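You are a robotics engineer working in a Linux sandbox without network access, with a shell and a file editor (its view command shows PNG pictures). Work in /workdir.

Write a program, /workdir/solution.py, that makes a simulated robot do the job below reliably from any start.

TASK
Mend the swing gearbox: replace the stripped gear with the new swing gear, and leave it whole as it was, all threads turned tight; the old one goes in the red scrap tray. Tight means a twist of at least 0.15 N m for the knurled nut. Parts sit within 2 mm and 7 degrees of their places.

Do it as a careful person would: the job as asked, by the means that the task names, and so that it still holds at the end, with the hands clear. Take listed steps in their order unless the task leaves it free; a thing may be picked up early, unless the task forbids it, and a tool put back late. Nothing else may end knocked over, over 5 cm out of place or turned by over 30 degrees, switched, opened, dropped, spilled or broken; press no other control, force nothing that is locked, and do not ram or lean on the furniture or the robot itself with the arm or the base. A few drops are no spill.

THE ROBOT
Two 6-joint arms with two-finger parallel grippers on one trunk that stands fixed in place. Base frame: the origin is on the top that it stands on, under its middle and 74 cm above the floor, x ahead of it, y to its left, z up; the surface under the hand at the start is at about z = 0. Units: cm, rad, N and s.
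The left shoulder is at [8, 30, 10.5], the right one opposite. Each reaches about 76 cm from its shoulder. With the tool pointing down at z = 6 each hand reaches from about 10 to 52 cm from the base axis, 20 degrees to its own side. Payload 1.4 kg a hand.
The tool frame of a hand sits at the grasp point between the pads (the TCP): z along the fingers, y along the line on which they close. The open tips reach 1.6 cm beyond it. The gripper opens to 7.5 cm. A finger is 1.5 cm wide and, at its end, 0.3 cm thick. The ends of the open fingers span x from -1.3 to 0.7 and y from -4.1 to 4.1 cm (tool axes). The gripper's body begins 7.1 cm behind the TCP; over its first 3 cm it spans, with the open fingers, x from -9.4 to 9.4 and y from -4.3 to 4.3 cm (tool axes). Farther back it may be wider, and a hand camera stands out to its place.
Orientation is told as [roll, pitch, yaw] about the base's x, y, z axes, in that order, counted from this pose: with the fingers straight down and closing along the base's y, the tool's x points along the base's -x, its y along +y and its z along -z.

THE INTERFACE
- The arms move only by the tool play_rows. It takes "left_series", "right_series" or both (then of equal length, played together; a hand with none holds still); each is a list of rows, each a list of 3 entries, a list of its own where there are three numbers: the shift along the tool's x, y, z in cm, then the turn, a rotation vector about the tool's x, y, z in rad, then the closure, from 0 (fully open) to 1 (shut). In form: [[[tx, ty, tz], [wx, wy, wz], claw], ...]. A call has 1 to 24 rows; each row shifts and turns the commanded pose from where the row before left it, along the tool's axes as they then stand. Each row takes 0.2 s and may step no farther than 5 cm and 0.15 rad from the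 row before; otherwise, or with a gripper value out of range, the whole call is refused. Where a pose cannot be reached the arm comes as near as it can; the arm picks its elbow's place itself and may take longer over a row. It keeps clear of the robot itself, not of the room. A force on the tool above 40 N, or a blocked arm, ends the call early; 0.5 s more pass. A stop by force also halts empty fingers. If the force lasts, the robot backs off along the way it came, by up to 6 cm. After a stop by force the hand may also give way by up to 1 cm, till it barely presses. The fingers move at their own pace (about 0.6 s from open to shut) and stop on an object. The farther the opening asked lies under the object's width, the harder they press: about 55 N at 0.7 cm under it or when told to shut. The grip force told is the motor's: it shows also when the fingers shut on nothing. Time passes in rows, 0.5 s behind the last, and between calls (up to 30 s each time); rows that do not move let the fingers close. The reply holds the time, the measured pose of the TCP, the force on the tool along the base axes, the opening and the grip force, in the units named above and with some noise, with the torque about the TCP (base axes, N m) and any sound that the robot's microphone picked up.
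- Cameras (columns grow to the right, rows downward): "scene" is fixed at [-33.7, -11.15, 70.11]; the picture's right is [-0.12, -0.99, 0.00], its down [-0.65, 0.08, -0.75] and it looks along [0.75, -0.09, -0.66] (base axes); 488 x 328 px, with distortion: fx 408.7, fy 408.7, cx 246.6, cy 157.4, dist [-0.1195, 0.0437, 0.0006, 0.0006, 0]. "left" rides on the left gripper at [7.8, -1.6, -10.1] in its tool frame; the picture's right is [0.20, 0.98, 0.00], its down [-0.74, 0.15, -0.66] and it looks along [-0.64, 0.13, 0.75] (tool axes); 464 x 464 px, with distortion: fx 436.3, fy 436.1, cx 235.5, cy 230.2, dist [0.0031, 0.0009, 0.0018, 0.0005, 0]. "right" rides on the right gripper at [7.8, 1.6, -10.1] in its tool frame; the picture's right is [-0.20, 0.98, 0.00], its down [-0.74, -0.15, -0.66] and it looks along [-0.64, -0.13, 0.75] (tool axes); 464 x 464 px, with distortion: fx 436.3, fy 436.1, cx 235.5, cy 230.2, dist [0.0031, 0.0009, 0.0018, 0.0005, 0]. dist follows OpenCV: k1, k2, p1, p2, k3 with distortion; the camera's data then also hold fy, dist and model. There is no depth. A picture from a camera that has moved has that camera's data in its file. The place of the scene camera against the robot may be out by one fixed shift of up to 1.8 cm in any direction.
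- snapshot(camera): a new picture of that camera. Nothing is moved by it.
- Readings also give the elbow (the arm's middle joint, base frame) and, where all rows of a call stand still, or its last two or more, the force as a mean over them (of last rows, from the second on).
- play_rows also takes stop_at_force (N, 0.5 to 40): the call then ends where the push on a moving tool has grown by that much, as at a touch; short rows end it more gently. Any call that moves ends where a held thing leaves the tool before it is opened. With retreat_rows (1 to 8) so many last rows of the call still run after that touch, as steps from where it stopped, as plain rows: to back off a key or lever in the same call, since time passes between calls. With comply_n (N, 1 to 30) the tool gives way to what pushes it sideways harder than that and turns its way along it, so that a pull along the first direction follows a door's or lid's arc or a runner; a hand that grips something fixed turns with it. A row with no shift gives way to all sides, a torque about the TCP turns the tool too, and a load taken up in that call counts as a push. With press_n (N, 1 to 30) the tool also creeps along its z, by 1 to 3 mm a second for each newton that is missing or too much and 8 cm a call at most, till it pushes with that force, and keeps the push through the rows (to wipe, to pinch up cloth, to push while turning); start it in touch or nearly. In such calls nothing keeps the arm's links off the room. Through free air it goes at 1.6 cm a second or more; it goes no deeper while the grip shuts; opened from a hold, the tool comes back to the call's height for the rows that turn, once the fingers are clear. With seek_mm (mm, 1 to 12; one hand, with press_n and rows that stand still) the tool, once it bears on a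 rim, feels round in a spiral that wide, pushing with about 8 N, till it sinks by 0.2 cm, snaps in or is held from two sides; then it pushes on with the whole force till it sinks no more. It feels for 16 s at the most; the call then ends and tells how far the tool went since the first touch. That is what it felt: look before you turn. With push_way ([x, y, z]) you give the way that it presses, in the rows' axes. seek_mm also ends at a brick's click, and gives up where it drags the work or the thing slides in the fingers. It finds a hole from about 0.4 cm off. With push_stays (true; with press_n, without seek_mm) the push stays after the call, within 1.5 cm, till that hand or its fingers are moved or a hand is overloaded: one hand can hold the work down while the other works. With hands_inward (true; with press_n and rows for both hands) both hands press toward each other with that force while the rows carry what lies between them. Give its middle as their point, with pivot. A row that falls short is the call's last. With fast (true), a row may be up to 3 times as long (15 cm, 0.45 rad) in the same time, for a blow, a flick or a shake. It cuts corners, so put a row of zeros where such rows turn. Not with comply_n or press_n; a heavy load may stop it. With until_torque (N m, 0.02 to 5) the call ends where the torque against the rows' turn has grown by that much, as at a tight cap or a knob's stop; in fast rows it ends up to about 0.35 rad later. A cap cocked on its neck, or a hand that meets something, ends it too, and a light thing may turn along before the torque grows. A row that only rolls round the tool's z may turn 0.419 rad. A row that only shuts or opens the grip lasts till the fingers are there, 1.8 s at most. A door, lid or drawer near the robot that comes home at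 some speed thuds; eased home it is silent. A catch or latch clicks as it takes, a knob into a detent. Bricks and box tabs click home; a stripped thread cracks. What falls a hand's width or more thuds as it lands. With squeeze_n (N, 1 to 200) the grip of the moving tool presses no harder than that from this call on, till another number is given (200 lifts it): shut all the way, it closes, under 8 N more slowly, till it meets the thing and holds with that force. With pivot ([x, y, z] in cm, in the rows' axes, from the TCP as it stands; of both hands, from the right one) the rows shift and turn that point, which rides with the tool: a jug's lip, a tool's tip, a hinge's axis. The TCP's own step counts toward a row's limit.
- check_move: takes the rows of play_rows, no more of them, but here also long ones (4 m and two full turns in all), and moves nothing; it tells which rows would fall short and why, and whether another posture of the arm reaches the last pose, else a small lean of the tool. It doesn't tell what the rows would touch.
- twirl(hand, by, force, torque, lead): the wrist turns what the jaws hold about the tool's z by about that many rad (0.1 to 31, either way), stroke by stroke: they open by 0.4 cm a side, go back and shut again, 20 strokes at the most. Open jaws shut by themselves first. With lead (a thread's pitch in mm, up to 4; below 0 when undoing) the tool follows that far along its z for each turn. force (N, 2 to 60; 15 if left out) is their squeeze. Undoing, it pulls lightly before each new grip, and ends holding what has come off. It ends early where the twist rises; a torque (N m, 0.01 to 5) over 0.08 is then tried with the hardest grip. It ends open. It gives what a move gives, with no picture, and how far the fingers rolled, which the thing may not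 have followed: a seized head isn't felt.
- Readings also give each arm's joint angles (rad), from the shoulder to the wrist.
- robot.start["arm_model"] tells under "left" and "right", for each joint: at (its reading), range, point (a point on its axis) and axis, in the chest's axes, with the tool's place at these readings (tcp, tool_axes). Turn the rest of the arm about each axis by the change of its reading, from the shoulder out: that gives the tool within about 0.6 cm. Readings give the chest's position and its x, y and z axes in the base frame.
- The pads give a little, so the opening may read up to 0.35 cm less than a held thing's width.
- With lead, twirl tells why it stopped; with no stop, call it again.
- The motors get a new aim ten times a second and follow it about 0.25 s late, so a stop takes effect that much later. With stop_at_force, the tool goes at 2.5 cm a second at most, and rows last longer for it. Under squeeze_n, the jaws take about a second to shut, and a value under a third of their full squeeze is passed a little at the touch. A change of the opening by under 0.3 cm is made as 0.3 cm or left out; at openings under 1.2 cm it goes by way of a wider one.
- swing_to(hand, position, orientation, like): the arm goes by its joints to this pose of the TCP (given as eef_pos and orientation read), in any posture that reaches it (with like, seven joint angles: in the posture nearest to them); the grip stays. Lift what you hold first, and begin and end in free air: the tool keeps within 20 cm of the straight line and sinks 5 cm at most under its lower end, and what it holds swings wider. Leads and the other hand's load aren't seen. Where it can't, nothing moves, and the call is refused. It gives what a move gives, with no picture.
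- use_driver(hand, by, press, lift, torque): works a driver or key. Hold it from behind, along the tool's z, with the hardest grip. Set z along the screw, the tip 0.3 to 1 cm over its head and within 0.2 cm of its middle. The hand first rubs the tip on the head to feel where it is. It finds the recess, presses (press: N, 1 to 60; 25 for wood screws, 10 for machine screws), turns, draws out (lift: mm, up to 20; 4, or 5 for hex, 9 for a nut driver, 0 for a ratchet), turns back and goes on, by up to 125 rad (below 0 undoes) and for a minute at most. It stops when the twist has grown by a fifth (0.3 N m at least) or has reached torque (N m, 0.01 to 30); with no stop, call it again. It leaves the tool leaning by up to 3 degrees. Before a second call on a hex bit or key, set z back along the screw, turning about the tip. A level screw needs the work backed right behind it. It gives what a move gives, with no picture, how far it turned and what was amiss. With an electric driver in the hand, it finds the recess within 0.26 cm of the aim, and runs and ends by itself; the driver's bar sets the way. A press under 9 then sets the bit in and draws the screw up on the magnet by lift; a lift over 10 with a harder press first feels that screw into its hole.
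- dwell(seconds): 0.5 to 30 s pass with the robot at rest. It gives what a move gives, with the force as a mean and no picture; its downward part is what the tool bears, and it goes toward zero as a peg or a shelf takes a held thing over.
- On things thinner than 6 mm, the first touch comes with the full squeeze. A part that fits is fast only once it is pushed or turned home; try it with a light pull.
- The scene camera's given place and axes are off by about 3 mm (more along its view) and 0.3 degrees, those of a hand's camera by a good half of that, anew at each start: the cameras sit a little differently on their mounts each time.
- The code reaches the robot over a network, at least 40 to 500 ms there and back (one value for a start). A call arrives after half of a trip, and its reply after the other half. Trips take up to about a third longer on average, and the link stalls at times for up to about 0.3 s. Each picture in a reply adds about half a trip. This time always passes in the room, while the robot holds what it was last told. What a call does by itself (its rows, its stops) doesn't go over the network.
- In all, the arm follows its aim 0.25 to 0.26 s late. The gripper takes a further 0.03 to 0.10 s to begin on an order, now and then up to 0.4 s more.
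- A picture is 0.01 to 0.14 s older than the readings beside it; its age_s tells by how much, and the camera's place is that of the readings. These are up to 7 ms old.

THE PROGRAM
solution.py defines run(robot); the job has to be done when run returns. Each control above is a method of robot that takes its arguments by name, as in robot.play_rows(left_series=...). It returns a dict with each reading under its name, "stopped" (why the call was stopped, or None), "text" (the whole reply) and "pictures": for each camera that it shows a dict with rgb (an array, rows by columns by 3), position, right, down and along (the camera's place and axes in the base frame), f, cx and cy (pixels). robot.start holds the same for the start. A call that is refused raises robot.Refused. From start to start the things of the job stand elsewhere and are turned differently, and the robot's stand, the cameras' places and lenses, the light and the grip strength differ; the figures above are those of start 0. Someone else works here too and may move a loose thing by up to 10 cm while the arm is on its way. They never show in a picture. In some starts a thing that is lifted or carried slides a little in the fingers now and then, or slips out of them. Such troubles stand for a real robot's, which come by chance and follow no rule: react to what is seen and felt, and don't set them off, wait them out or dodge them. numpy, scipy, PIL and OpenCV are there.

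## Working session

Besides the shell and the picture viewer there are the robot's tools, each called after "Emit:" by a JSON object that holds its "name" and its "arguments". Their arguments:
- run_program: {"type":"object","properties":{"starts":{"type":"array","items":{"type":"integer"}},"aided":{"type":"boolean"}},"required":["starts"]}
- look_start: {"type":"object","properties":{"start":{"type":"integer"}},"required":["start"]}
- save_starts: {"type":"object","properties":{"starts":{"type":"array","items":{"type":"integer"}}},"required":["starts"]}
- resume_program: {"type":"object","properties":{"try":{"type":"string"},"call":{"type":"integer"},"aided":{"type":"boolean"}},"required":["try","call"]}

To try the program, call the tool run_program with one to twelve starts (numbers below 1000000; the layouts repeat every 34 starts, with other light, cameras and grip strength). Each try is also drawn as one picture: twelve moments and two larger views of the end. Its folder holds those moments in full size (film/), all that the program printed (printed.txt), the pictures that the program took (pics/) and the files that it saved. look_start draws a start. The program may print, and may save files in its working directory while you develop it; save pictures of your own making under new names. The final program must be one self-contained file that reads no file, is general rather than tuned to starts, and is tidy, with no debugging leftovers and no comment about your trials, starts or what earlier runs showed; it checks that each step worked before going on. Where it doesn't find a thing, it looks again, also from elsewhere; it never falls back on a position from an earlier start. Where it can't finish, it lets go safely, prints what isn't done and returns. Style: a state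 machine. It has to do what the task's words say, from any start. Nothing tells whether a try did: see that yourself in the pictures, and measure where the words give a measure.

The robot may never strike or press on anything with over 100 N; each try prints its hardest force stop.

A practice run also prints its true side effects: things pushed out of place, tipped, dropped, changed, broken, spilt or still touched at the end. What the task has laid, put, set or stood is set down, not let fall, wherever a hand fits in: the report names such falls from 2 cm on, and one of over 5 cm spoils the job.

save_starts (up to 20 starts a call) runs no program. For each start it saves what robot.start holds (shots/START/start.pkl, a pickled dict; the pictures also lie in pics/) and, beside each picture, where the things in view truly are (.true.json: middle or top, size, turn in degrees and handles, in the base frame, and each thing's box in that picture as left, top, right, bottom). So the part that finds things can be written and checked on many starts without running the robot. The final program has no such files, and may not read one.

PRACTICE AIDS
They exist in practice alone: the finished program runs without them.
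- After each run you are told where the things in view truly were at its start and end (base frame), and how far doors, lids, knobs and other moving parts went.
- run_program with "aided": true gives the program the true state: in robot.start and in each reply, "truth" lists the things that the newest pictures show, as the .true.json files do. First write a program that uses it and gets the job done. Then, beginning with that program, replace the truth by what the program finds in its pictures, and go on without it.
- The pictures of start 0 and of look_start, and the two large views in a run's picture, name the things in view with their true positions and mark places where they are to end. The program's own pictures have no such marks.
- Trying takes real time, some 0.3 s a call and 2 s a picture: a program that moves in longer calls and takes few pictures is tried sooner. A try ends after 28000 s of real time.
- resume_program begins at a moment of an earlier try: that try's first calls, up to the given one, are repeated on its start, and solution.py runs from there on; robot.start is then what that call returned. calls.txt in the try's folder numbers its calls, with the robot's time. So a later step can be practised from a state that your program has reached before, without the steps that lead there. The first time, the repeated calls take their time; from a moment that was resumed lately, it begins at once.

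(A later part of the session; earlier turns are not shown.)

```bash
cd /workdir && cat dev/job.py
```

```text
from bench import *

# ---------------------------------------------------------------- the job

TAPS = 0.14 * np.array([(0, 0), (-1, 0), (1, 0), (0, 1), (0, -1), (0, 0), (-1.2, 1), (1.2, -1), (-1.2, -1), (1.2, 1),
                        (-2.2, 0), (2.2, 0)])   # where a part is tried that does not go in, in the tool's x and y


class Job(Bench):
    """A state machine. Each state is a method that returns the next state."""

    def __init__(self, robot):
        super().__init__(robot)
        first, second = self.nuts
        self.steps = [(first, LOOSE), (second, LOOSE), (self.cover, LOOSE), (self.wheel, LOOSE),
                      (self.old_gear, SCRAP), (self.new_gear, SEAT), (self.wheel, SEAT), (self.cover, SEAT),
                      (second, SEAT), (first, SEAT)]
        self.failures = 0

    @property
    def part(self):
        return self.steps[0][0]

    def run(self, state=None):
        state = state or self.survey
        while state:
            dbg_state(self, state)
            try:
                state = state()
            except (Trouble, self.robot.Refused) as trouble:
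                print(f"{state.__name__}: {trouble}")
                dbg_log('TROUBLE', trouble)
                self.failures += 1
                state = None if state == self.give_up else self.recover if self.failures < 8 else self.give_up

    # Helpers

    def sight(self, part):
        """Looks, and finds again what the hand is about to take or to fill."""
        picture = self.look()
        found = self.sight_box(picture, part.at != LOOSE)
        if part.at == LOOSE:
            found = self.sight_loose(picture, part)
        elif part.at == SEAT and part.threaded and found:
            found = self.sight_seated(picture, part, 0.25)
        if not found:
            raise Trouble(f"the {part.name if part.at != HAND else 'gearbox'} is not where it was")

    def line_up(self, part, goal, within):
        """Brings the hand to a pose that follows what the camera shows."""
        for _ in range(4):
            self.arm.settle(goal(), 0.7 * within)
            before = goal()
            self.sight(part)
            if norm(goal()[:3, 3] - before[:3, 3]) > 1.0:
                raise Trouble("the work has moved")
            miss = self.arm.pose[:3, 3] - goal()[:3, 3]
            dbg_log('line_up', miss, np.degrees(gap(self.arm.pose, goal())[3:]))
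            if norm(miss * (1, 1, 0.5)) < within:
                return

    def best(self, choices, width, part, rise):
        """Of (cost, tool poses, choice), the cheapest choice whose poses have room and lie in reach."""
        bodies_free = []
        for cost, tools, choice in sorted(choices, key=lambda entry: entry[0]):
            if len(bodies_free) < 6 and all(self.arm.reaches(tool) and self.arm.reaches(shift(z=rise) @ tool) for tool in tools):
                room = min(self.room(tool, width, part) for tool in tools)
                if room > 0.05:
                    bodies_free.append((cost - 2 * min(room, 0.5), choice))
        return min(bodies_free, key=lambda entry: entry[0])[1] if bodies_free else None

    def awkward(self, tool, at_box):
        """What a tool pose costs: for its roll, and at the gearbox for facing away from it."""
        toward = apply(self.box, (-1, 2, 0))[:2] - tool[:2, 3]
        return 0.5 * self.arm.stance(tool)[0] ** 2 + at_box * 0.1 * float(tool[:2, 0] @ toward)

    def stroke_ends(self, nut):
        """The least and the greatest roll at which the hand can hold the nut on its stud."""
        place = apply(self.box, nut.seat[:3, 3] + (nut.hang + 0.4) * UP)
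        rolls = np.arange(-2.1, 2.11, 0.05)
        free = "".join("x" if all(self.arm.reaches(self.arm.facing(place + z * UP, roll)) for z in (-0.4, 0.5))
                       else " " for roll in rolls)
        longest = max(free.split(), key=len, default="")
        if len(longest) < 20:
            raise Trouble(f"the {nut.name} is out of reach")
        return rolls[free.index(longest) + 1], rolls[free.index(longest) + len(longest) - 2]

    def on_nut(self, nut, roll):
        return self.arm.facing(self.where(nut)[:3, 3] + nut.hang * UP, roll)

    def roll_to(self, nut, roll, step, lead=0.0, **options):
        """Rolls the hand about the nut's stud."""
        angle = roll - self.arm.stance(self.arm.true(self.arm.command))[0]
        return self.arm.turn(self.where(nut)[:3, 3], angle, step, lead * angle / (2 * np.pi), **options)

    def regrip(self, nut, roll):
        """Lets the nut go, swings the hand back above it, measures how high it now is and comes down round it."""
        self.arm.open(nut.opening)
        self.arm.rise(1.6)
        self.roll_to(nut, roll, 0.36)
        self.arm.sync()
        self.sight(nut)
        self.arm.settle(shift(z=1.2) @ self.on_nut(nut, roll), 0.25, 3)
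        self.arm.settle(self.on_nut(nut, roll), 0.1, 5)

    def squeeze(self, part, force):
        self.arm.shut(force)
        if not 0.5 * part.width < self.arm.width < part.width + 0.35:
            raise Trouble(f"the fingers have not closed on the {part.name}")

    def let_go(self, part, at):
        """Opens the fingers and draws them up clear of the part."""
        pose = self.where(part)
        part.at, part.pose, part.sure = at, upright(pose), False
        if at == SEAT:
            part.pose = shift(z=(inv(self.box) @ pose)[2, 3] - part.seat[2, 3]) @ part.seat
        self.arm.open(part.opening)
        self.arm.rise(part.top + 2.4 - part.hang)

    # States

    def survey(self):
        """Draws both hands in and looks round for the gearbox and the trays."""
        def study(picture):
            self.note_trays(picture)
            if self.box_share < 0.7:
                seen, share = self.find_box(picture)
                if share > self.box_share:
                    self.box, self.box_share = picture.pose @ seen, share
            return self.box is not None and len(self.trays) == 2

        for arm in self.arms:
            arm.travel(arm.lookout(-0.2))
        found = study(Picture(self.robot.snapshot(camera="scene")["pictures"]["scene"]))
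        for bearings in BEARINGS:
            for self.arm in self.arms:
                if not found:
                    found = any(study(picture) for picture in self.sweep(bearings))
                    self.arm.travel(self.arm.lookout(-0.2))
        if not found:
            raise Trouble("the gearbox or a tray is not to be seen")
        self.box = shift(*self.box[:2, 3]) @ spin(heading(self.box))
        self.arm = min(self.arms, key=lambda arm: max(arm.chain.range(self.box[:3, 3]) + 22,
                                                      *map(arm.chain.range, self.trays.values())))
        return self.calibrate

    def calibrate(self):
        """Learns the working arm's errors on the gearbox, then maps the table with it."""
        self.view_box((0.0, 0.9, -0.9))
        inward = self.arm.chain.bearing(self.box[:3, 3]) * (-1 if self.arm.side == "left" else 1)
        for picture in self.sweep(np.clip(inward + np.radians([60, 40, 20, 0, -20, -40, -60]), -0.6, 1.5)):
            self.sight_box(picture, False)
            self.note_trays(picture)
        dbg_plan(self)
        return self.approach

    def next_step(self):
        self.steps.pop(0)
        self.failures = 0
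        return self.approach if self.steps else self.inspect

    def approach(self):
        """Finds the step's part."""
        part = self.part
        if part.at == LOOSE:
            self.arm.open(FULL_OPEN)
            if part.pose is None:
                part.pose = shift(*self.view_tray(BLUE) + 0.4 * UP)
            self.view_loose(part)
        return self.grasp

    def grasp(self):
        """Brings the open fingers round the part, by sight."""
        part = self.part
        lift = max(part.gates) - part.seat[2, 3]
        if part.threaded and part.at == SEAT:
            roll = self.stroke_ends(part)[self.steps[0][1] == SEAT]
            hold = inv(self.where(part)) @ self.on_nut(part, roll)
        else:
            choices = []
            for hold, cost in part.holds():
                tools = [self.where(part) @ hold] + [self.box @ part.seat @ hold] * (part.keyed and part.at == LOOSE)
                choices.append((cost + sum(self.awkward(tool, part.at == SEAT) for tool in tools), tools, hold))
            hold = self.best(choices, part.opening, part, max(lift, 2.5))
            if hold is None:
                raise Trouble(f"the {part.name} is out of reach")

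        def goal(height):
            return shift(z=height) @ self.where(part) @ hold

        hover = part.top + 2.3 - part.hang
        self.arm.open(part.opening)
        height = self.carry_height() if part.at == SEAT else goal(hover)[2, 3] + 2
        self.arm.travel(self.arm.above(goal(0), height), self.carry_height())
        self.sight(part)
        self.arm.travel(goal(hover))
        self.line_up(part, lambda: goal(hover), 0.15)
        if self.arm.lower(goal(0.1), 0.6):
            raise Trouble(f"the fingers have met the {part.name}")
        self.line_up(part, lambda: goal(0), 0.09)
        if part.threaded and part.at == SEAT:
            return self.screw if self.steps[0][1] == SEAT else self.unscrew
        self.squeeze(part, part.squeeze)
        return self.lift

    def unscrew(self):
        """Turns the nut back, stroke by stroke, till it follows a light pull."""
        nut = self.part
        low, high = self.stroke_ends(nut)
        for stroke in range(int(75 / (high - low))):
            fast = nut.pose[2, 3] > nut.seat[2, 3] + 0.06
            self.squeeze(nut, nut.squeeze if fast else 60)
            self.roll_to(nut, high, 0.28 if fast else 0.13, PITCH)
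            if nut.pose[2, 3] > nut.rest - 0.15 or stroke * (high - low) > 36:
                rise = self.arm.rise(0.7)
                dbg_log('pull %.2f' % rise)
                if rise > 0.2:
                    nut.pose = shift(z=rise) @ nut.pose
                    return self.lift
                self.arm.rise(0.0)
            self.regrip(nut, low)
        raise Trouble(f"the {nut.name} does not come off")

    def lift(self):
        """Draws the part straight up."""
        part = self.part
        start = self.where(part)
        way = max(part.gates) - part.pose[2, 3] + 0.2 if part.at == SEAT else 2.0
        self.grip, self.grip_share = inv(self.arm.pose) @ start, 0.0
        part.at, part.pose = HAND, self.grip
        if self.arm.rise(way, 0.5) < way - 0.8:
            raise Trouble(f"the {part.name} does not come free")
        return self.deliver

    def deliver(self):
        """Sees how the part lies in the hand, and where it has to go."""
        self.look()
        return {LOOSE: self.put_aside, SCRAP: self.scrap, SEAT: self.insert}[self.steps[0][1]]

    def put_aside(self):
        """Stands the part on bare table."""
        part = self.part
        for spot in self.spots(part):
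            tool = spot @ inv(part.pose)
            if self.arm.reaches(tool) and self.arm.reaches(shift(z=4) @ tool) and self.room(tool, part.opening, part) > 1.5:
                break
        else:
            raise Trouble(f"there is no room for the {part.name}")
        dbg_log('spot', spot[:3, 3], np.degrees(self.arm.stance(tool)))
        self.arm.travel(shift(z=3.5) @ tool, self.carry_height())
        self.sight_box(self.look(), False)
        if not self.bare(spot, part):
            raise Trouble(f"the place for the {part.name} is no longer bare")
        self.arm.settle(shift(z=1.0) @ spot @ inv(part.pose), 0.15)
        if not self.arm.lower(shift(z=-1.0) @ spot @ inv(part.pose)):
            raise Trouble(f"the {part.name} has not met the table")
        self.let_go(part, LOOSE)
        if not self.sight_loose(self.look(), part, 4):
            raise Trouble(f"the {part.name} does not stand where it was put")
        return self.next_step if self.steps[0][1] == LOOSE else self.approach

    def scrap(self):
        """Sets the stripped gear down in the red tray."""
        part = self.part
        middle = self.view_tray(RED)
        inward = apply(spin(self.arm.chain.bearing(middle)), (-1, 0, 0))
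        place = middle + inward * np.clip(self.arm.chain.range(middle) - 50, 0, 1.5)
        tool = self.arm.reachable(place + (part.hang + 4.4) * UP)
        self.arm.travel(tool, self.carry_height())
        picture = self.look()
        seen = picture.colours(grid(middle + 0.4 * UP, 3.5, 0.5))
        if (seen == WOOD).sum() > 0.1 * (seen == RED).sum() or not (seen == RED).any():
            raise Trouble("the red tray is not under the hand")
        self.arm.move(shift(z=-2.2) @ tool)
        if not self.arm.lower(shift(z=-5.5) @ tool):
            raise Trouble("the stripped gear has not met the tray's floor")
        self.let_go(part, SCRAP)
        self.arm.open(FULL_OPEN)
        seen = self.look().colours(grid(part.pose[:3, 3] * (1, 1, 0) + UP, 4.0, 0.5))
        dbg_log('scrap', np.bincount(seen, minlength=5))
        if (seen == RED).sum() < 30 or np.isin(seen, (WOOD, OTHER)).sum() < 20:
            part.at = LOOSE
            raise Trouble("the stripped gear is not seen in the red tray")
        return self.next_step

    def insert(self):
        """Lines the part up over its pin or stud and feels it down."""
        part = self.part
        choices = []
        for turn in [0.0] if part.keyed else np.arange(24) * np.pi / 12:
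            tool = self.box @ part.seat @ spin(turn) @ inv(part.pose)
            ahead = part.threaded * (self.arm.stance(tool)[0] < 0.2)
            choices.append((self.awkward(tool, True) + 5 * ahead, [tool], turn))
        turn = self.best(choices, part.opening, part, max(part.gates) - part.seat[2, 3])
        if turn is None:
            self.failures += 1
            return self.put_aside

        def goal(height):
            tool = self.box @ shift(z=height - part.seat[2, 3]) @ part.seat @ spin(turn) @ inv(part.pose)
            return tool @ shift(*aside)

        def height():
            return (inv(self.box) @ self.where(part))[2, 3]

        aside, gates, ends = TAPS[0], part.gates, []
        if part.fin:
            self.view_box()
        self.arm.travel(self.arm.above(goal(gates[0]), self.carry_height()), self.carry_height())
        self.sight(part)
        self.arm.travel(goal(gates[0] + 0.4))
        for aside in TAPS:
            for gate in gates:
                if gate != gates[0] and self.arm.lower(goal(gate)):
                    break
                self.line_up(part, lambda: goal(gate), 0.05)
            self.arm.lower(goal(part.rest - 0.6))
            if 0.35 < height() - part.rest < min(part.gates) - part.rest - 0.65:
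                self.arm.wiggle(self.where(part)[:3, 3])
                self.arm.lower(goal(part.rest - 0.6))
            ends.append(height() - part.rest)
            dbg_log('proud %.2f' % ends[-1], aside, (inv(self.box) @ self.where(part))[:3, 3])
            if ends[-1] < (np.clip(max(ends) - 0.27, 0.12, 0.35) if part.threaded else 0.35):
                break
            gates = part.gates[-1:] if height() < min(part.gates) else part.gates
            self.arm.rise(gates[0] - height())
        else:
            raise Trouble(f"the {part.name} does not go in")
        if part.threaded:
            part.at, part.pose = SEAT, shift(z=part.rest - part.seat[2, 3]) @ part.seat
            self.roll_to(part, self.stroke_ends(part)[0], 0.13)
            self.regrip(part, self.stroke_ends(part)[1])
            return self.screw
        self.let_go(part, SEAT)
        return self.check_seat

    def check_seat(self):
        """Sees that the part lies right down in its place."""
        part = self.part
        part.pose = part.seat
        self.view_box()
        picture = self.look()
        if not (self.sight_box(picture, True) and self.sight_seated(picture, part, 0.6)):
            raise Trouble(f"the {part.name} is not seen in its place")
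        if part.pose[2, 3] > part.seat[2, 3] + 0.18:
            raise Trouble(f"the {part.name} stands proud")
        part.pose, part.sure = shift(z=part.seat[2, 3] - part.pose[2, 3]) @ part.pose, True
        return self.next_step

    def screw(self):
        """Runs the nut down its stud with a light grip."""
        nut = self.part
        low, high = self.stroke_ends(nut)
        for _ in range(int(60 / (high - low))):
            if nut.pose[2, 3] < nut.seat[2, 3] + 0.06:
                return self.tighten
            self.squeeze(nut, 20)
            if nut.pose[2, 3] > nut.rest - 0.1:
                self.arm.rise(-0.4)
            self.roll_to(nut, low, 0.28, PITCH)
            self.regrip(nut, high)
        raise Trouble(f"the {nut.name} does not run down")

    def tighten(self):
        """Turns the nut with a hard grip till the twist stops the hand, twice running."""
        nut = self.part
        low, high = self.stroke_ends(nut)
        stops = 0
        for torque in (0.25, 0.25, 0.25, 0.25, 0.22, 0.22, 0.18, 0.18):
            self.squeeze(nut, 55)
            stopped = self.roll_to(nut, low, 0.08, PITCH, until_torque=torque)
            turned = high - self.arm.stance(self.arm.pose)[0]
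            dbg_log('tighten', torque, stopped, 'turned %.2f' % turned, self.arm.reply['text'].split(chr(10))[0])
            stops = stops + 1 if stopped and "torque" in stopped and (not stops or turned < 1.0) else 0
            if stops == 2:
                self.arm.open(nut.opening)
                self.arm.rise(2.0)
                return self.next_step
            self.regrip(nut, high)
        raise Trouble(f"the {nut.name} does not come tight")

    def inspect(self):
        """Looks the mended gearbox over and draws the hand clear."""
        self.arm.open(FULL_OPEN)
        self.view_box()
        picture = self.look()
        self.sight_box(picture, True)
        for part in self.nuts + [self.cover]:
            if not self.sight_seated(picture, part, 0.3) or part.pose[2, 3] > part.seat[2, 3] + 0.2:
                print(f"The {part.name} does not look right down in its place.")
        self.arm.travel(self.arm.lookout(0), self.carry_height())
        print("The gearbox is mended.")
        return None

    def recover(self):
        """Gets the hand clear after a step has failed, and takes that step up again."""
        if self.box is None or self.arm is None or len(self.trays) < 2:
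            return self.survey
        if not self.arm.errors.any():
            return self.calibrate
        if not self.steps:
            return None
        part = self.held
        if part and self.arm.width < 0.5 * part.width:
            self.arm.open(FULL_OPEN)
            dbg_log('LOST')
            self.arm.look()
            self.robot.snapshot(camera="scene")
            return self.give_up
        if not part:
            self.arm.open(self.part.opening)
        self.arm.escape(min(self.carry_height(), self.arm.pose[2, 3] + 3.5))
        self.view_box()
        return self.deliver if part else self.approach

    def give_up(self):
        for part, goal in self.steps:
            print(f"Not done: the {part.name} {goal}.")
        return None


def run(robot):
    Job(robot).run()
```

```bash
cd /workdir && cat dev/geo.py dev/vis.py
```

```text
import re
from dataclasses import dataclass
from itertools import takewhile

import cv2
import numpy as np
from scipy.spatial import ConvexHull
from scipy.spatial.transform import Rotation

# ---------------------------------------------------------------- geometry

DOWN = np.diag([-1.0, 1.0, -1.0])   # the tool's axes with the fingers straight down
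UP = np.array([0.0, 0.0, 1.0])


def rot(vector):
    return Rotation.from_rotvec(np.array(vector, float)).as_matrix()


def rotvec(matrix):
    return Rotation.from_matrix(matrix).as_rotvec()


def frame(place=(0, 0, 0), axes=np.eye(3)):
    pose = np.eye(4)
    pose[:3, :3], pose[:3, 3] = axes, place
    return pose


def shift(x=0.0, y=0.0, z=0.0):
    return frame((x, y, z))


def spin(angle):
    return frame(axes=rot((0, 0, angle)))


def nudge(step):
    """The pose change made of a shift step[:3] and a turn step[3:]."""
    return frame(step[:3], rot(step[3:]))


def inv(pose):
    return frame(-pose[:3, :3].T @ pose[:3, 3], pose[:3, :3].T)


def gap(a, b):
    """Shift and turn from pose a to pose b, in a's axes."""
    change = inv(a) @ b
    return np.r_[change[:3, 3], rotvec(change[:3, :3])]


def apply(pose, points):
    return np.asarray(points, float) @ pose[:3, :3].T + pose[:3, 3]


def norm(vector):
    return float(np.linalg.norm(vector))


def wrap(angle):
    return (angle + np.pi) % (2 * np.pi) - np.pi


def heading(pose):
    return float(np.arctan2(pose[1, 0], pose[0, 0]))


def upright(pose):
    return shift(*pose[:3, 3]) @ spin(heading(pose))


def tilt(pose):
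    return float(np.arccos(np.clip(abs(pose[2, 2]), 0, 1)))

from geo import *

# ---------------------------------------------------------------- shapes and pictures

NEAR, FAR = 1, -1
UNSEEN, WOOD, RED, BLUE, OTHER = range(5)


def outline(x, y, z, half_x, half_y, radius, count):
    """Points and tangents, anticlockwise round a level rectangle with round corners."""
    angles = np.concatenate([np.linspace(k, k + 1, 13) for k in range(4)]) * np.pi / 2
    signs = np.repeat([[1, 1], [-1, 1], [-1, -1], [1, -1]], 13, axis=0)
    path = signs * [half_x - radius, half_y - radius] + radius * np.c_[np.cos(angles), np.sin(angles)]
    path = np.vstack([path, path[:1]]) + [x, y]
    run = np.r_[0, np.cumsum(np.linalg.norm(np.diff(path, axis=0), axis=1))]

    def at(where):
        return np.c_[[np.interp(where % run[-1], run, path[:, k]) for k in (0, 1)]].T

    where = (np.arange(count) + 0.5) / count * run[-1]
    way = at(where + 0.05) - at(where - 0.05)
    way /= np.linalg.norm(way, axis=1)[:, None]
    return np.c_[at(where), np.full(count, z)], np.c_[way, np.zeros(count)]


def hull(points):
    """The planes that bound a convex body."""
    return np.unique(ConvexHull(points).equations.round(5), axis=0)


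def hidden(points, eye, bodies, slack):
    """Which points lie behind or inside one of the convex bodies, these shrunk by slack."""
    result = np.zeros(len(points), bool)
    for planes in bodies:
        near = points @ planes[:, :3].T + planes[:, 3] + slack
        far = planes[:, :3] @ eye + planes[:, 3] + slack
        cross = near / np.where(abs(near - far) < 1e-9, 1e-9, near - far)
        enter = np.where(near > 0, np.where(far > 0, 2, cross), 0).max(axis=1)
        leave = np.where((near <= 0) & (far > 0), cross, 1).min(axis=1)
        result |= enter < leave
    return result


def clearance(points, bodies):
    """How near the points come to the convex bodies; below 0 where one is inside."""
    return min(float((points @ planes[:, :3].T + planes[:, 3]).max(axis=1).min()) for planes in bodies)


def grid(middle, half, step):
    """Level places within a radius of a point."""
    x, y = np.meshgrid(*[np.arange(-half, half + step / 2, step)] * 2)
    return (np.c_[x.ravel(), y.ravel(), np.zeros(x.size)] + middle)[np.hypot(x, y).ravel() <= half]


def scatter(doubt, count):
    """Pose changes within a doubt; the first is none."""
    steps = np.random.default_rng(0).normal(size=(count, 6)) * 0.6 * np.asarray(doubt)
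    return steps * (np.arange(count) > 0)[:, None]


class Shape:
    """A thing as its edges and the convex bodies that can hide them.

    An edge's shade is 1 where the thing is lighter than what lies beside it, -1 where it is
    darker and 0 where that depends on the light. A rim's side is NEAR or FAR where only that half
    of it counts which is turned toward, or away from, the eye.
    """

    def __init__(self, *shapes):
        self.edges = [edge for shape in shapes for edge in shape.edges]
        self.flanks = [flank for shape in shapes for flank in shape.flanks]
        self.bodies = [body for shape in shapes for body in shape.bodies]

    def rim(self, x, y, z, half_x, half_y, radius, count, shade=0, side=0, where=None, pose=np.eye(4)):
        points, ways = outline(x, y, z, half_x, half_y, radius, count)
        keep = where(points) if where else slice(None)
        self.edges.append((apply(pose, points[keep]), ways[keep] @ pose[:3, :3].T, shade, side * pose[:3, 2]))
        return self

    def ring(self, x, y, z, radius, count, shade=0, side=0, where=None, pose=np.eye(4)):
        return self.rim(x, y, z, radius, radius, radius, count, shade, side, where, pose)

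    def line(self, start, end, count, shade=0):
        way = np.subtract(end, start)
        points = start + np.outer((np.arange(count) + 0.5) / count, way)
        self.edges.append((points, np.tile(way / norm(way), (count, 1)), shade, np.zeros(3)))
        return self

    def teeth(self, z, count, radius):
        """The top outline of a ring of teeth of module 1 mm: each tooth's flanks and tip."""
        points, ways = [], []
        for middle in np.arange(count) * 2 * np.pi / count:
            for place, way in (((radius, -0.078, z), (0.94, 0.34, 0)), ((radius + 0.1, 0, z), (0, 1, 0)),
                               ((radius, 0.078, z), (-0.94, 0.34, 0))):
                points.append(apply(spin(middle), place))
                ways.append(apply(spin(middle), way))
        self.edges.append((np.array(points), np.array(ways), 0, np.zeros(3)))
        return self

    def flank(self, x, y, low, high, radius, count, shade=0, pose=np.eye(4)):
        """The two lines where the sight grazes a cylinder."""
        self.flanks.append((pose @ shift(x, y), low, high, radius, count, shade))
        return self

    def block(self, x, y, low, high, half_x, half_y, radius, pose=np.eye(4)):
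        angles = np.concatenate([np.linspace(k, k + 1, 5) for k in range(4)]) * np.pi / 2
        signs = np.repeat([[1, 1], [-1, 1], [-1, -1], [1, -1]], 5, axis=0)
        plan = signs * [half_x - radius, half_y - radius] + radius * np.c_[np.cos(angles), np.sin(angles)]
        corners = [(x + u, y + v, z) for u, v in plan for z in (low, high)]
        self.bodies.append(hull(apply(pose, corners)))
        return self

    def drum(self, x, y, low, high, radius, pose=np.eye(4)):
        return self.block(x, y, low, high, radius, radius, radius, pose)

    def placed(self, pose, edges=True):
        moved = Shape()
        moved.bodies = [planes @ inv(pose) for planes in self.bodies]
        if edges:
            moved.edges = [(apply(pose, points), ways @ pose[:3, :3].T, shade, pose[:3, :3] @ side)
                           for points, ways, shade, side in self.edges]
            moved.flanks = [(pose @ flank[0],) + flank[1:] for flank in self.flanks]
        return moved

    def seen_from(self, eye):
        """Points, tangents and shades of all edges, and which of them count from this eye."""
        edges = [(points, ways, shade, (np.cross(ways, side) * (eye - points)).sum(axis=1) >= 0)
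                 for points, ways, shade, side in self.edges]
        for pose, low, high, radius, count, shade in self.flanks:
            x, y, _ = apply(inv(pose), eye)
            spread = np.arccos(min(1.0, radius / max(np.hypot(x, y), 1e-6)))
            heights = low + (high - low) * (np.arange(count) + 0.5) / count
            for side in (1, -1):
                angle = np.arctan2(y, x) + side * spread
                points = [(radius * np.cos(angle), radius * np.sin(angle), z) for z in heights]
                edges.append((apply(pose, points), np.tile(side * pose[:3, 2], (count, 1)), shade,
                              np.ones(count, bool)))
        return (np.vstack([e[0] for e in edges]), np.vstack([e[1] for e in edges]),
                np.concatenate([np.full(len(e[0]), e[2]) for e in edges]), np.concatenate([e[3] for e in edges]))


class Picture:
    """One picture with its lens. Points and poses are given in the camera's frame."""

    def __init__(self, data):
        self.rgb = cv2.GaussianBlur(np.asarray(data["rgb"], np.float32)[..., :3], (0, 0), 0.6)
        self.focal = np.array([data["f"], data.get("fy", data["f"])])
        self.centre = np.array([data["cx"], data["cy"]])
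        self.lens = np.array(data.get("dist", np.zeros(5)), float)
        axes = np.array([data["right"], data["down"], data["along"]], float).T
        self.told = frame(data["position"], Rotation.from_matrix(axes).as_matrix())
        self.size = np.array(self.rgb.shape[1::-1])
        self.pose = self.told   # where the camera is in the room, as far as known
        self.screens = []       # bodies that stand in the view, such as the fingers

    def pixels(self, points):
        depth = np.maximum(points[..., 2], 0.1)
        x, y = np.clip(points[..., 0] / depth, -1.2, 1.2), np.clip(points[..., 1] / depth, -1.2, 1.2)
        k1, k2, p1, p2, k3 = self.lens
        rr = x * x + y * y
        grow = 1 + rr * (k1 + rr * (k2 + rr * k3))
        u = x * grow + 2 * p1 * x * y + p2 * (rr + 2 * x * x)
        v = y * grow + p1 * (rr + 2 * y * y) + 2 * p2 * x * y
        return np.stack([u, v], axis=-1) * self.focal + self.centre

    def within(self, pixels, border=0):
        return ((pixels >= border) & (pixels <= self.size - 1 - border)).all(axis=-1)

    def sample(self, pixels, image=None):
        """The image's values at an n by m array of pixel places."""
        grid = pixels.astype(np.float32)
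        return cv2.remap(self.rgb if image is None else image, grid[..., 0], grid[..., 1],
                         cv2.INTER_LINEAR, borderMode=cv2.BORDER_REPLICATE)

    def normals(self, points, ways):
        """Pixels of edge points, the edges' normals toward the thing, and how squarely they show."""
        pixels = self.pixels(points)
        along = self.pixels(points + 0.01 * ways) - pixels
        length = np.linalg.norm(along, axis=1) + 1e-9
        inward = np.c_[along[:, 1], -along[:, 0]] / length[:, None]
        return pixels, inward, length * points[:, 2] / (0.01 * self.focal[0])

    def in_view(self, shape, pose, screens=()):
        """The shape's edge points that show at this pose: points, tangents, shades, and a mask."""
        eye = inv(pose)[:3, 3]
        points, ways, shades, keep = shape.seen_from(eye)
        seen = apply(pose, points)
        pixels, _, square = self.normals(seen, ways @ pose[:3, :3].T)
        keep &= self.within(pixels, 4) & (square > 0.25) & (seen[:, 2] > 2)
        keep &= ~hidden(points, eye, shape.bodies, 0.03)
        keep &= ~hidden(seen, np.zeros(3), self.screens + list(screens), -0.08)
        return points[keep], ways[keep], shades[keep], keep

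    def contrast(self, pixels, inward, shades, reach):
        """The edge strength across each edge point, at half pixels from -reach to reach."""
        steps = np.arange(-reach - 1, reach + 1.1, 0.5)
        across = pixels[:, None] + steps[None, :, None] * inward[:, None]
        along = np.c_[-inward[:, 1], inward[:, 0]][:, None]
        profile = sum(self.sample(across + k * along) for k in (-1.2, 0, 1.2)) / 3
        change = profile[:, 4:] - profile[:, :-4]
        strength = np.sqrt((change ** 2).mean(axis=2))
        return strength * (change.sum(axis=2) * shades[:, None] >= 0), steps[2:-2]

    def offsets(self, pixels, inward, shades, reach):
        """How far the nearest clear edge lies inward of each point, and how clear it is (0 to 1)."""
        strength, steps = self.contrast(pixels, inward, shades, reach)
        before, here, after = strength[:, :-2], strength[:, 1:-1], strength[:, 2:]
        merit = ((here >= before) & (here > after)) * here / (here + 14)
        best = (merit * np.exp(-0.7 * (steps[1:-1] / reach) ** 2)).argmax(axis=1)
        pick = np.arange(len(best)), best
        bend = np.minimum(before[pick] - 2 * here[pick] + after[pick], -1e-6)
        fine = np.clip(0.5 * (before[pick] - after[pick]) / bend, -0.5, 0.5)
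        return steps[1:-1][best] + 0.5 * fine, np.clip((merit[pick] - 0.15) / 0.45, 0, 1)

    def fit(self, shape, pose, expected, doubt, reaches=(9, 6, 4, 3, 2, 2), screens=()):
        """Moves the pose till the shape's edges lie on the picture's.

        doubt says how far it may stray from the expected pose: cm along, then rad about, that
        pose's own axes. Returns the pose and the share of its edges that were found (0 to 1).
        """
        pull = 1 / np.asarray(doubt, float)
        share = 0.0
        for reach in reaches:
            points, ways, shades, _ = self.in_view(shape, pose, screens)
            if len(points) < 12:
                return pose, 0.0
            pixels, inward, _ = self.normals(apply(pose, points), ways @ pose[:3, :3].T)
            offset, clear = self.offsets(pixels, inward, shades, reach)
            slopes = np.stack([((self.pixels(apply(pose @ nudge(1e-4 * axis), points)) - pixels)
                                * inward).sum(axis=1) / 1e-4 for axis in np.eye(6)], axis=1)
            stray, step = gap(expected, pose), np.zeros(6)
            for scale in np.geomspace(reach, max(0.5, reach / 6), 6):
                weight = 0.3 * clear / (1 + ((offset - slopes @ step) / scale) ** 2) ** 2
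                step = np.linalg.solve(slopes.T @ (slopes * weight[:, None]) + np.diag(pull ** 2),
                                       slopes.T @ (weight * offset) - pull ** 2 * stray)
            pose = pose @ nudge(step)
            share = float(np.mean(clear * np.exp(-0.5 * (offset - slopes @ step) ** 2)))
        return pose, share


    def fit_near(self, shape, expected, doubt, tries, reaches):
        """The best of several fits, begun at and around the expected pose."""
        fits = (self.fit(shape, expected @ nudge(step), expected, doubt, reaches) for step in scatter(doubt, tries))
        return max(fits, key=lambda result: result[1])

    def shows(self, points, screens=()):
        """Which points of the room lie in the picture and behind no screen."""
        seen = apply(inv(self.pose), points)
        shown = self.within(self.pixels(seen), 2) & (seen[:, 2] > 2)
        shown[shown] = ~hidden(seen[shown], np.zeros(3), self.screens + list(screens), -0.3)
        return shown

    def colours(self, points, screens=()):
        """What is seen at points of the room: UNSEEN, WOOD, RED, BLUE or OTHER."""
        rgb = self.sample(self.pixels(apply(inv(self.pose), points))[:, None])[:, 0]
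        red, green, blue = (rgb / (rgb.sum(axis=1, keepdims=True) + 1)).T
        tests = [~self.shows(points, screens), red - green > 0.23, blue - red > 0.16,
                 (red - blue > 0.06) & (green - blue > 0.025) & (red - green < 0.17)]
        return np.select(tests, [UNSEEN, RED, BLUE, WOOD], OTHER)

    def edge_field(self, blur):
        """The way of the picture's edges at one scale, as cosine and sine of twice their normal's angle."""
        soft = cv2.GaussianBlur(np.sqrt(self.rgb), (0, 0), blur) * blur
        down, right = np.gradient(soft, axis=(0, 1))
        field = np.dstack([(right ** 2 - down ** 2).sum(axis=2), (2 * right * down).sum(axis=2)])
        field /= (right ** 2 + down ** 2).sum(axis=2)[..., None] + 0.15
        u, v = np.meshgrid(*[np.arange(4, size, 8) for size in self.size])
        rays = np.c_[(np.c_[u.ravel(), v.ravel()] - self.centre) / self.focal, np.ones(u.size)]
        free = ~hidden(40 * rays, np.zeros(3), self.screens, -0.3).reshape(u.shape)
        return field * cv2.resize(free.astype(np.float32), tuple(self.size))[..., None]

    def scan(self, shape, places, turns, step, count=6):
        """The likeliest poses in the room for a shape that is at one of the places, in one of the turns."""
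        middle, camera = places.mean(axis=0), inv(self.pose)
        field = self.edge_field(max(1.0, 0.5 * step * self.focal[0] / norm(middle - self.pose[:3, 3])))
        merits = []
        for turn in turns:
            eye = apply(inv(shift(*middle) @ turn), self.pose[:3, 3])
            points, ways, _, keep = shape.seen_from(eye)
            keep = np.flatnonzero(keep & ~hidden(points, eye, shape.bodies, 0.03))
            keep = keep[::len(keep) // 70 + 1]
            seen = apply(camera, places)[:, None] + apply(turn, points[keep]) @ camera[:3, :3].T
            pixels = self.pixels(seen.astype(np.float32))
            ahead = self.pixels((seen + 0.1 * ways[keep] @ (camera @ turn)[:3, :3].T).astype(np.float32))
            x, y = np.moveaxis(ahead - pixels, 2, 0)
            edge = self.sample(pixels, field)
            agree = (edge[..., 0] * (y * y - x * x) - edge[..., 1] * 2 * x * y) / (x * x + y * y + 1e-9)
            merits.append((agree * self.within(pixels)).mean(axis=1))
        merits, found = np.array(merits), []
        for _ in range(count):
            turn, place = np.unravel_index(merits.argmax(), merits.shape)
            found.append(shift(*places[place]) @ turns[turn])
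            alike = [norm(gap(turns[turn], other)[3:]) < 0.4 for other in turns]
            merits[np.ix_(alike, np.linalg.norm(places - places[place], axis=1) < 3 * step)] = -1
        return found


class Plan:
    """The table as seen from above, in cells of 1 cm."""

    X, Y = np.meshgrid(np.arange(-10.0, 85), np.arange(-75.0, 76), indexing="ij")
    CELLS = np.c_[X.ravel(), Y.ravel(), np.zeros(X.size)]

    def __init__(self):
        self.colours = np.full(self.X.shape, UNSEEN)
        self.bare = np.zeros(self.X.shape)   # how far the bare wood reaches round each cell

    def draw(self, picture, height=0.0, screens=()):
        seen = picture.colours(self.CELLS + height * UP, screens).reshape(self.X.shape)
        self.colours = np.where(seen == UNSEEN, self.colours, seen)
        self.bare = self.distances([UNSEEN, RED, BLUE, OTHER], 3)
        return self

    def tray(self, colour):
        """The middle of the patch most like a tray of that colour, and how like one it is (up to 1)."""
        radius = np.hypot(*np.mgrid[-13:14, -13:14])
        inside, beside = np.clip(8 - radius, 0, 4), 1.0 * ((radius > 11) & (radius < 13))
        match, wood = 1.0 * (self.colours == colour), 1.0 * (self.colours == WOOD)
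        merit = (cv2.filter2D(match - wood, -1, inside / inside.sum())
                 * np.clip(3 * cv2.filter2D(wood - 3 * match, -1, beside / beside.sum()), 0, 1))
        return self.CELLS[merit.argmax()], float(merit.max())

    def distances(self, colours, least):
        """Each cell's distance from the nearest patch of these colours that is at least so wide."""
        patches = cv2.morphologyEx(np.isin(self.colours, colours).astype(np.uint8), cv2.MORPH_OPEN,
                                   np.ones((least, least), np.uint8))
        return cv2.distanceTransform(1 - patches, cv2.DIST_L2, 5)

    def at(self, values, places):
        return values[tuple(np.clip(np.round(places[..., k] - self.CELLS[0, k]).astype(int), 0, values.shape[k] - 1)
                            for k in (0, 1))]
```

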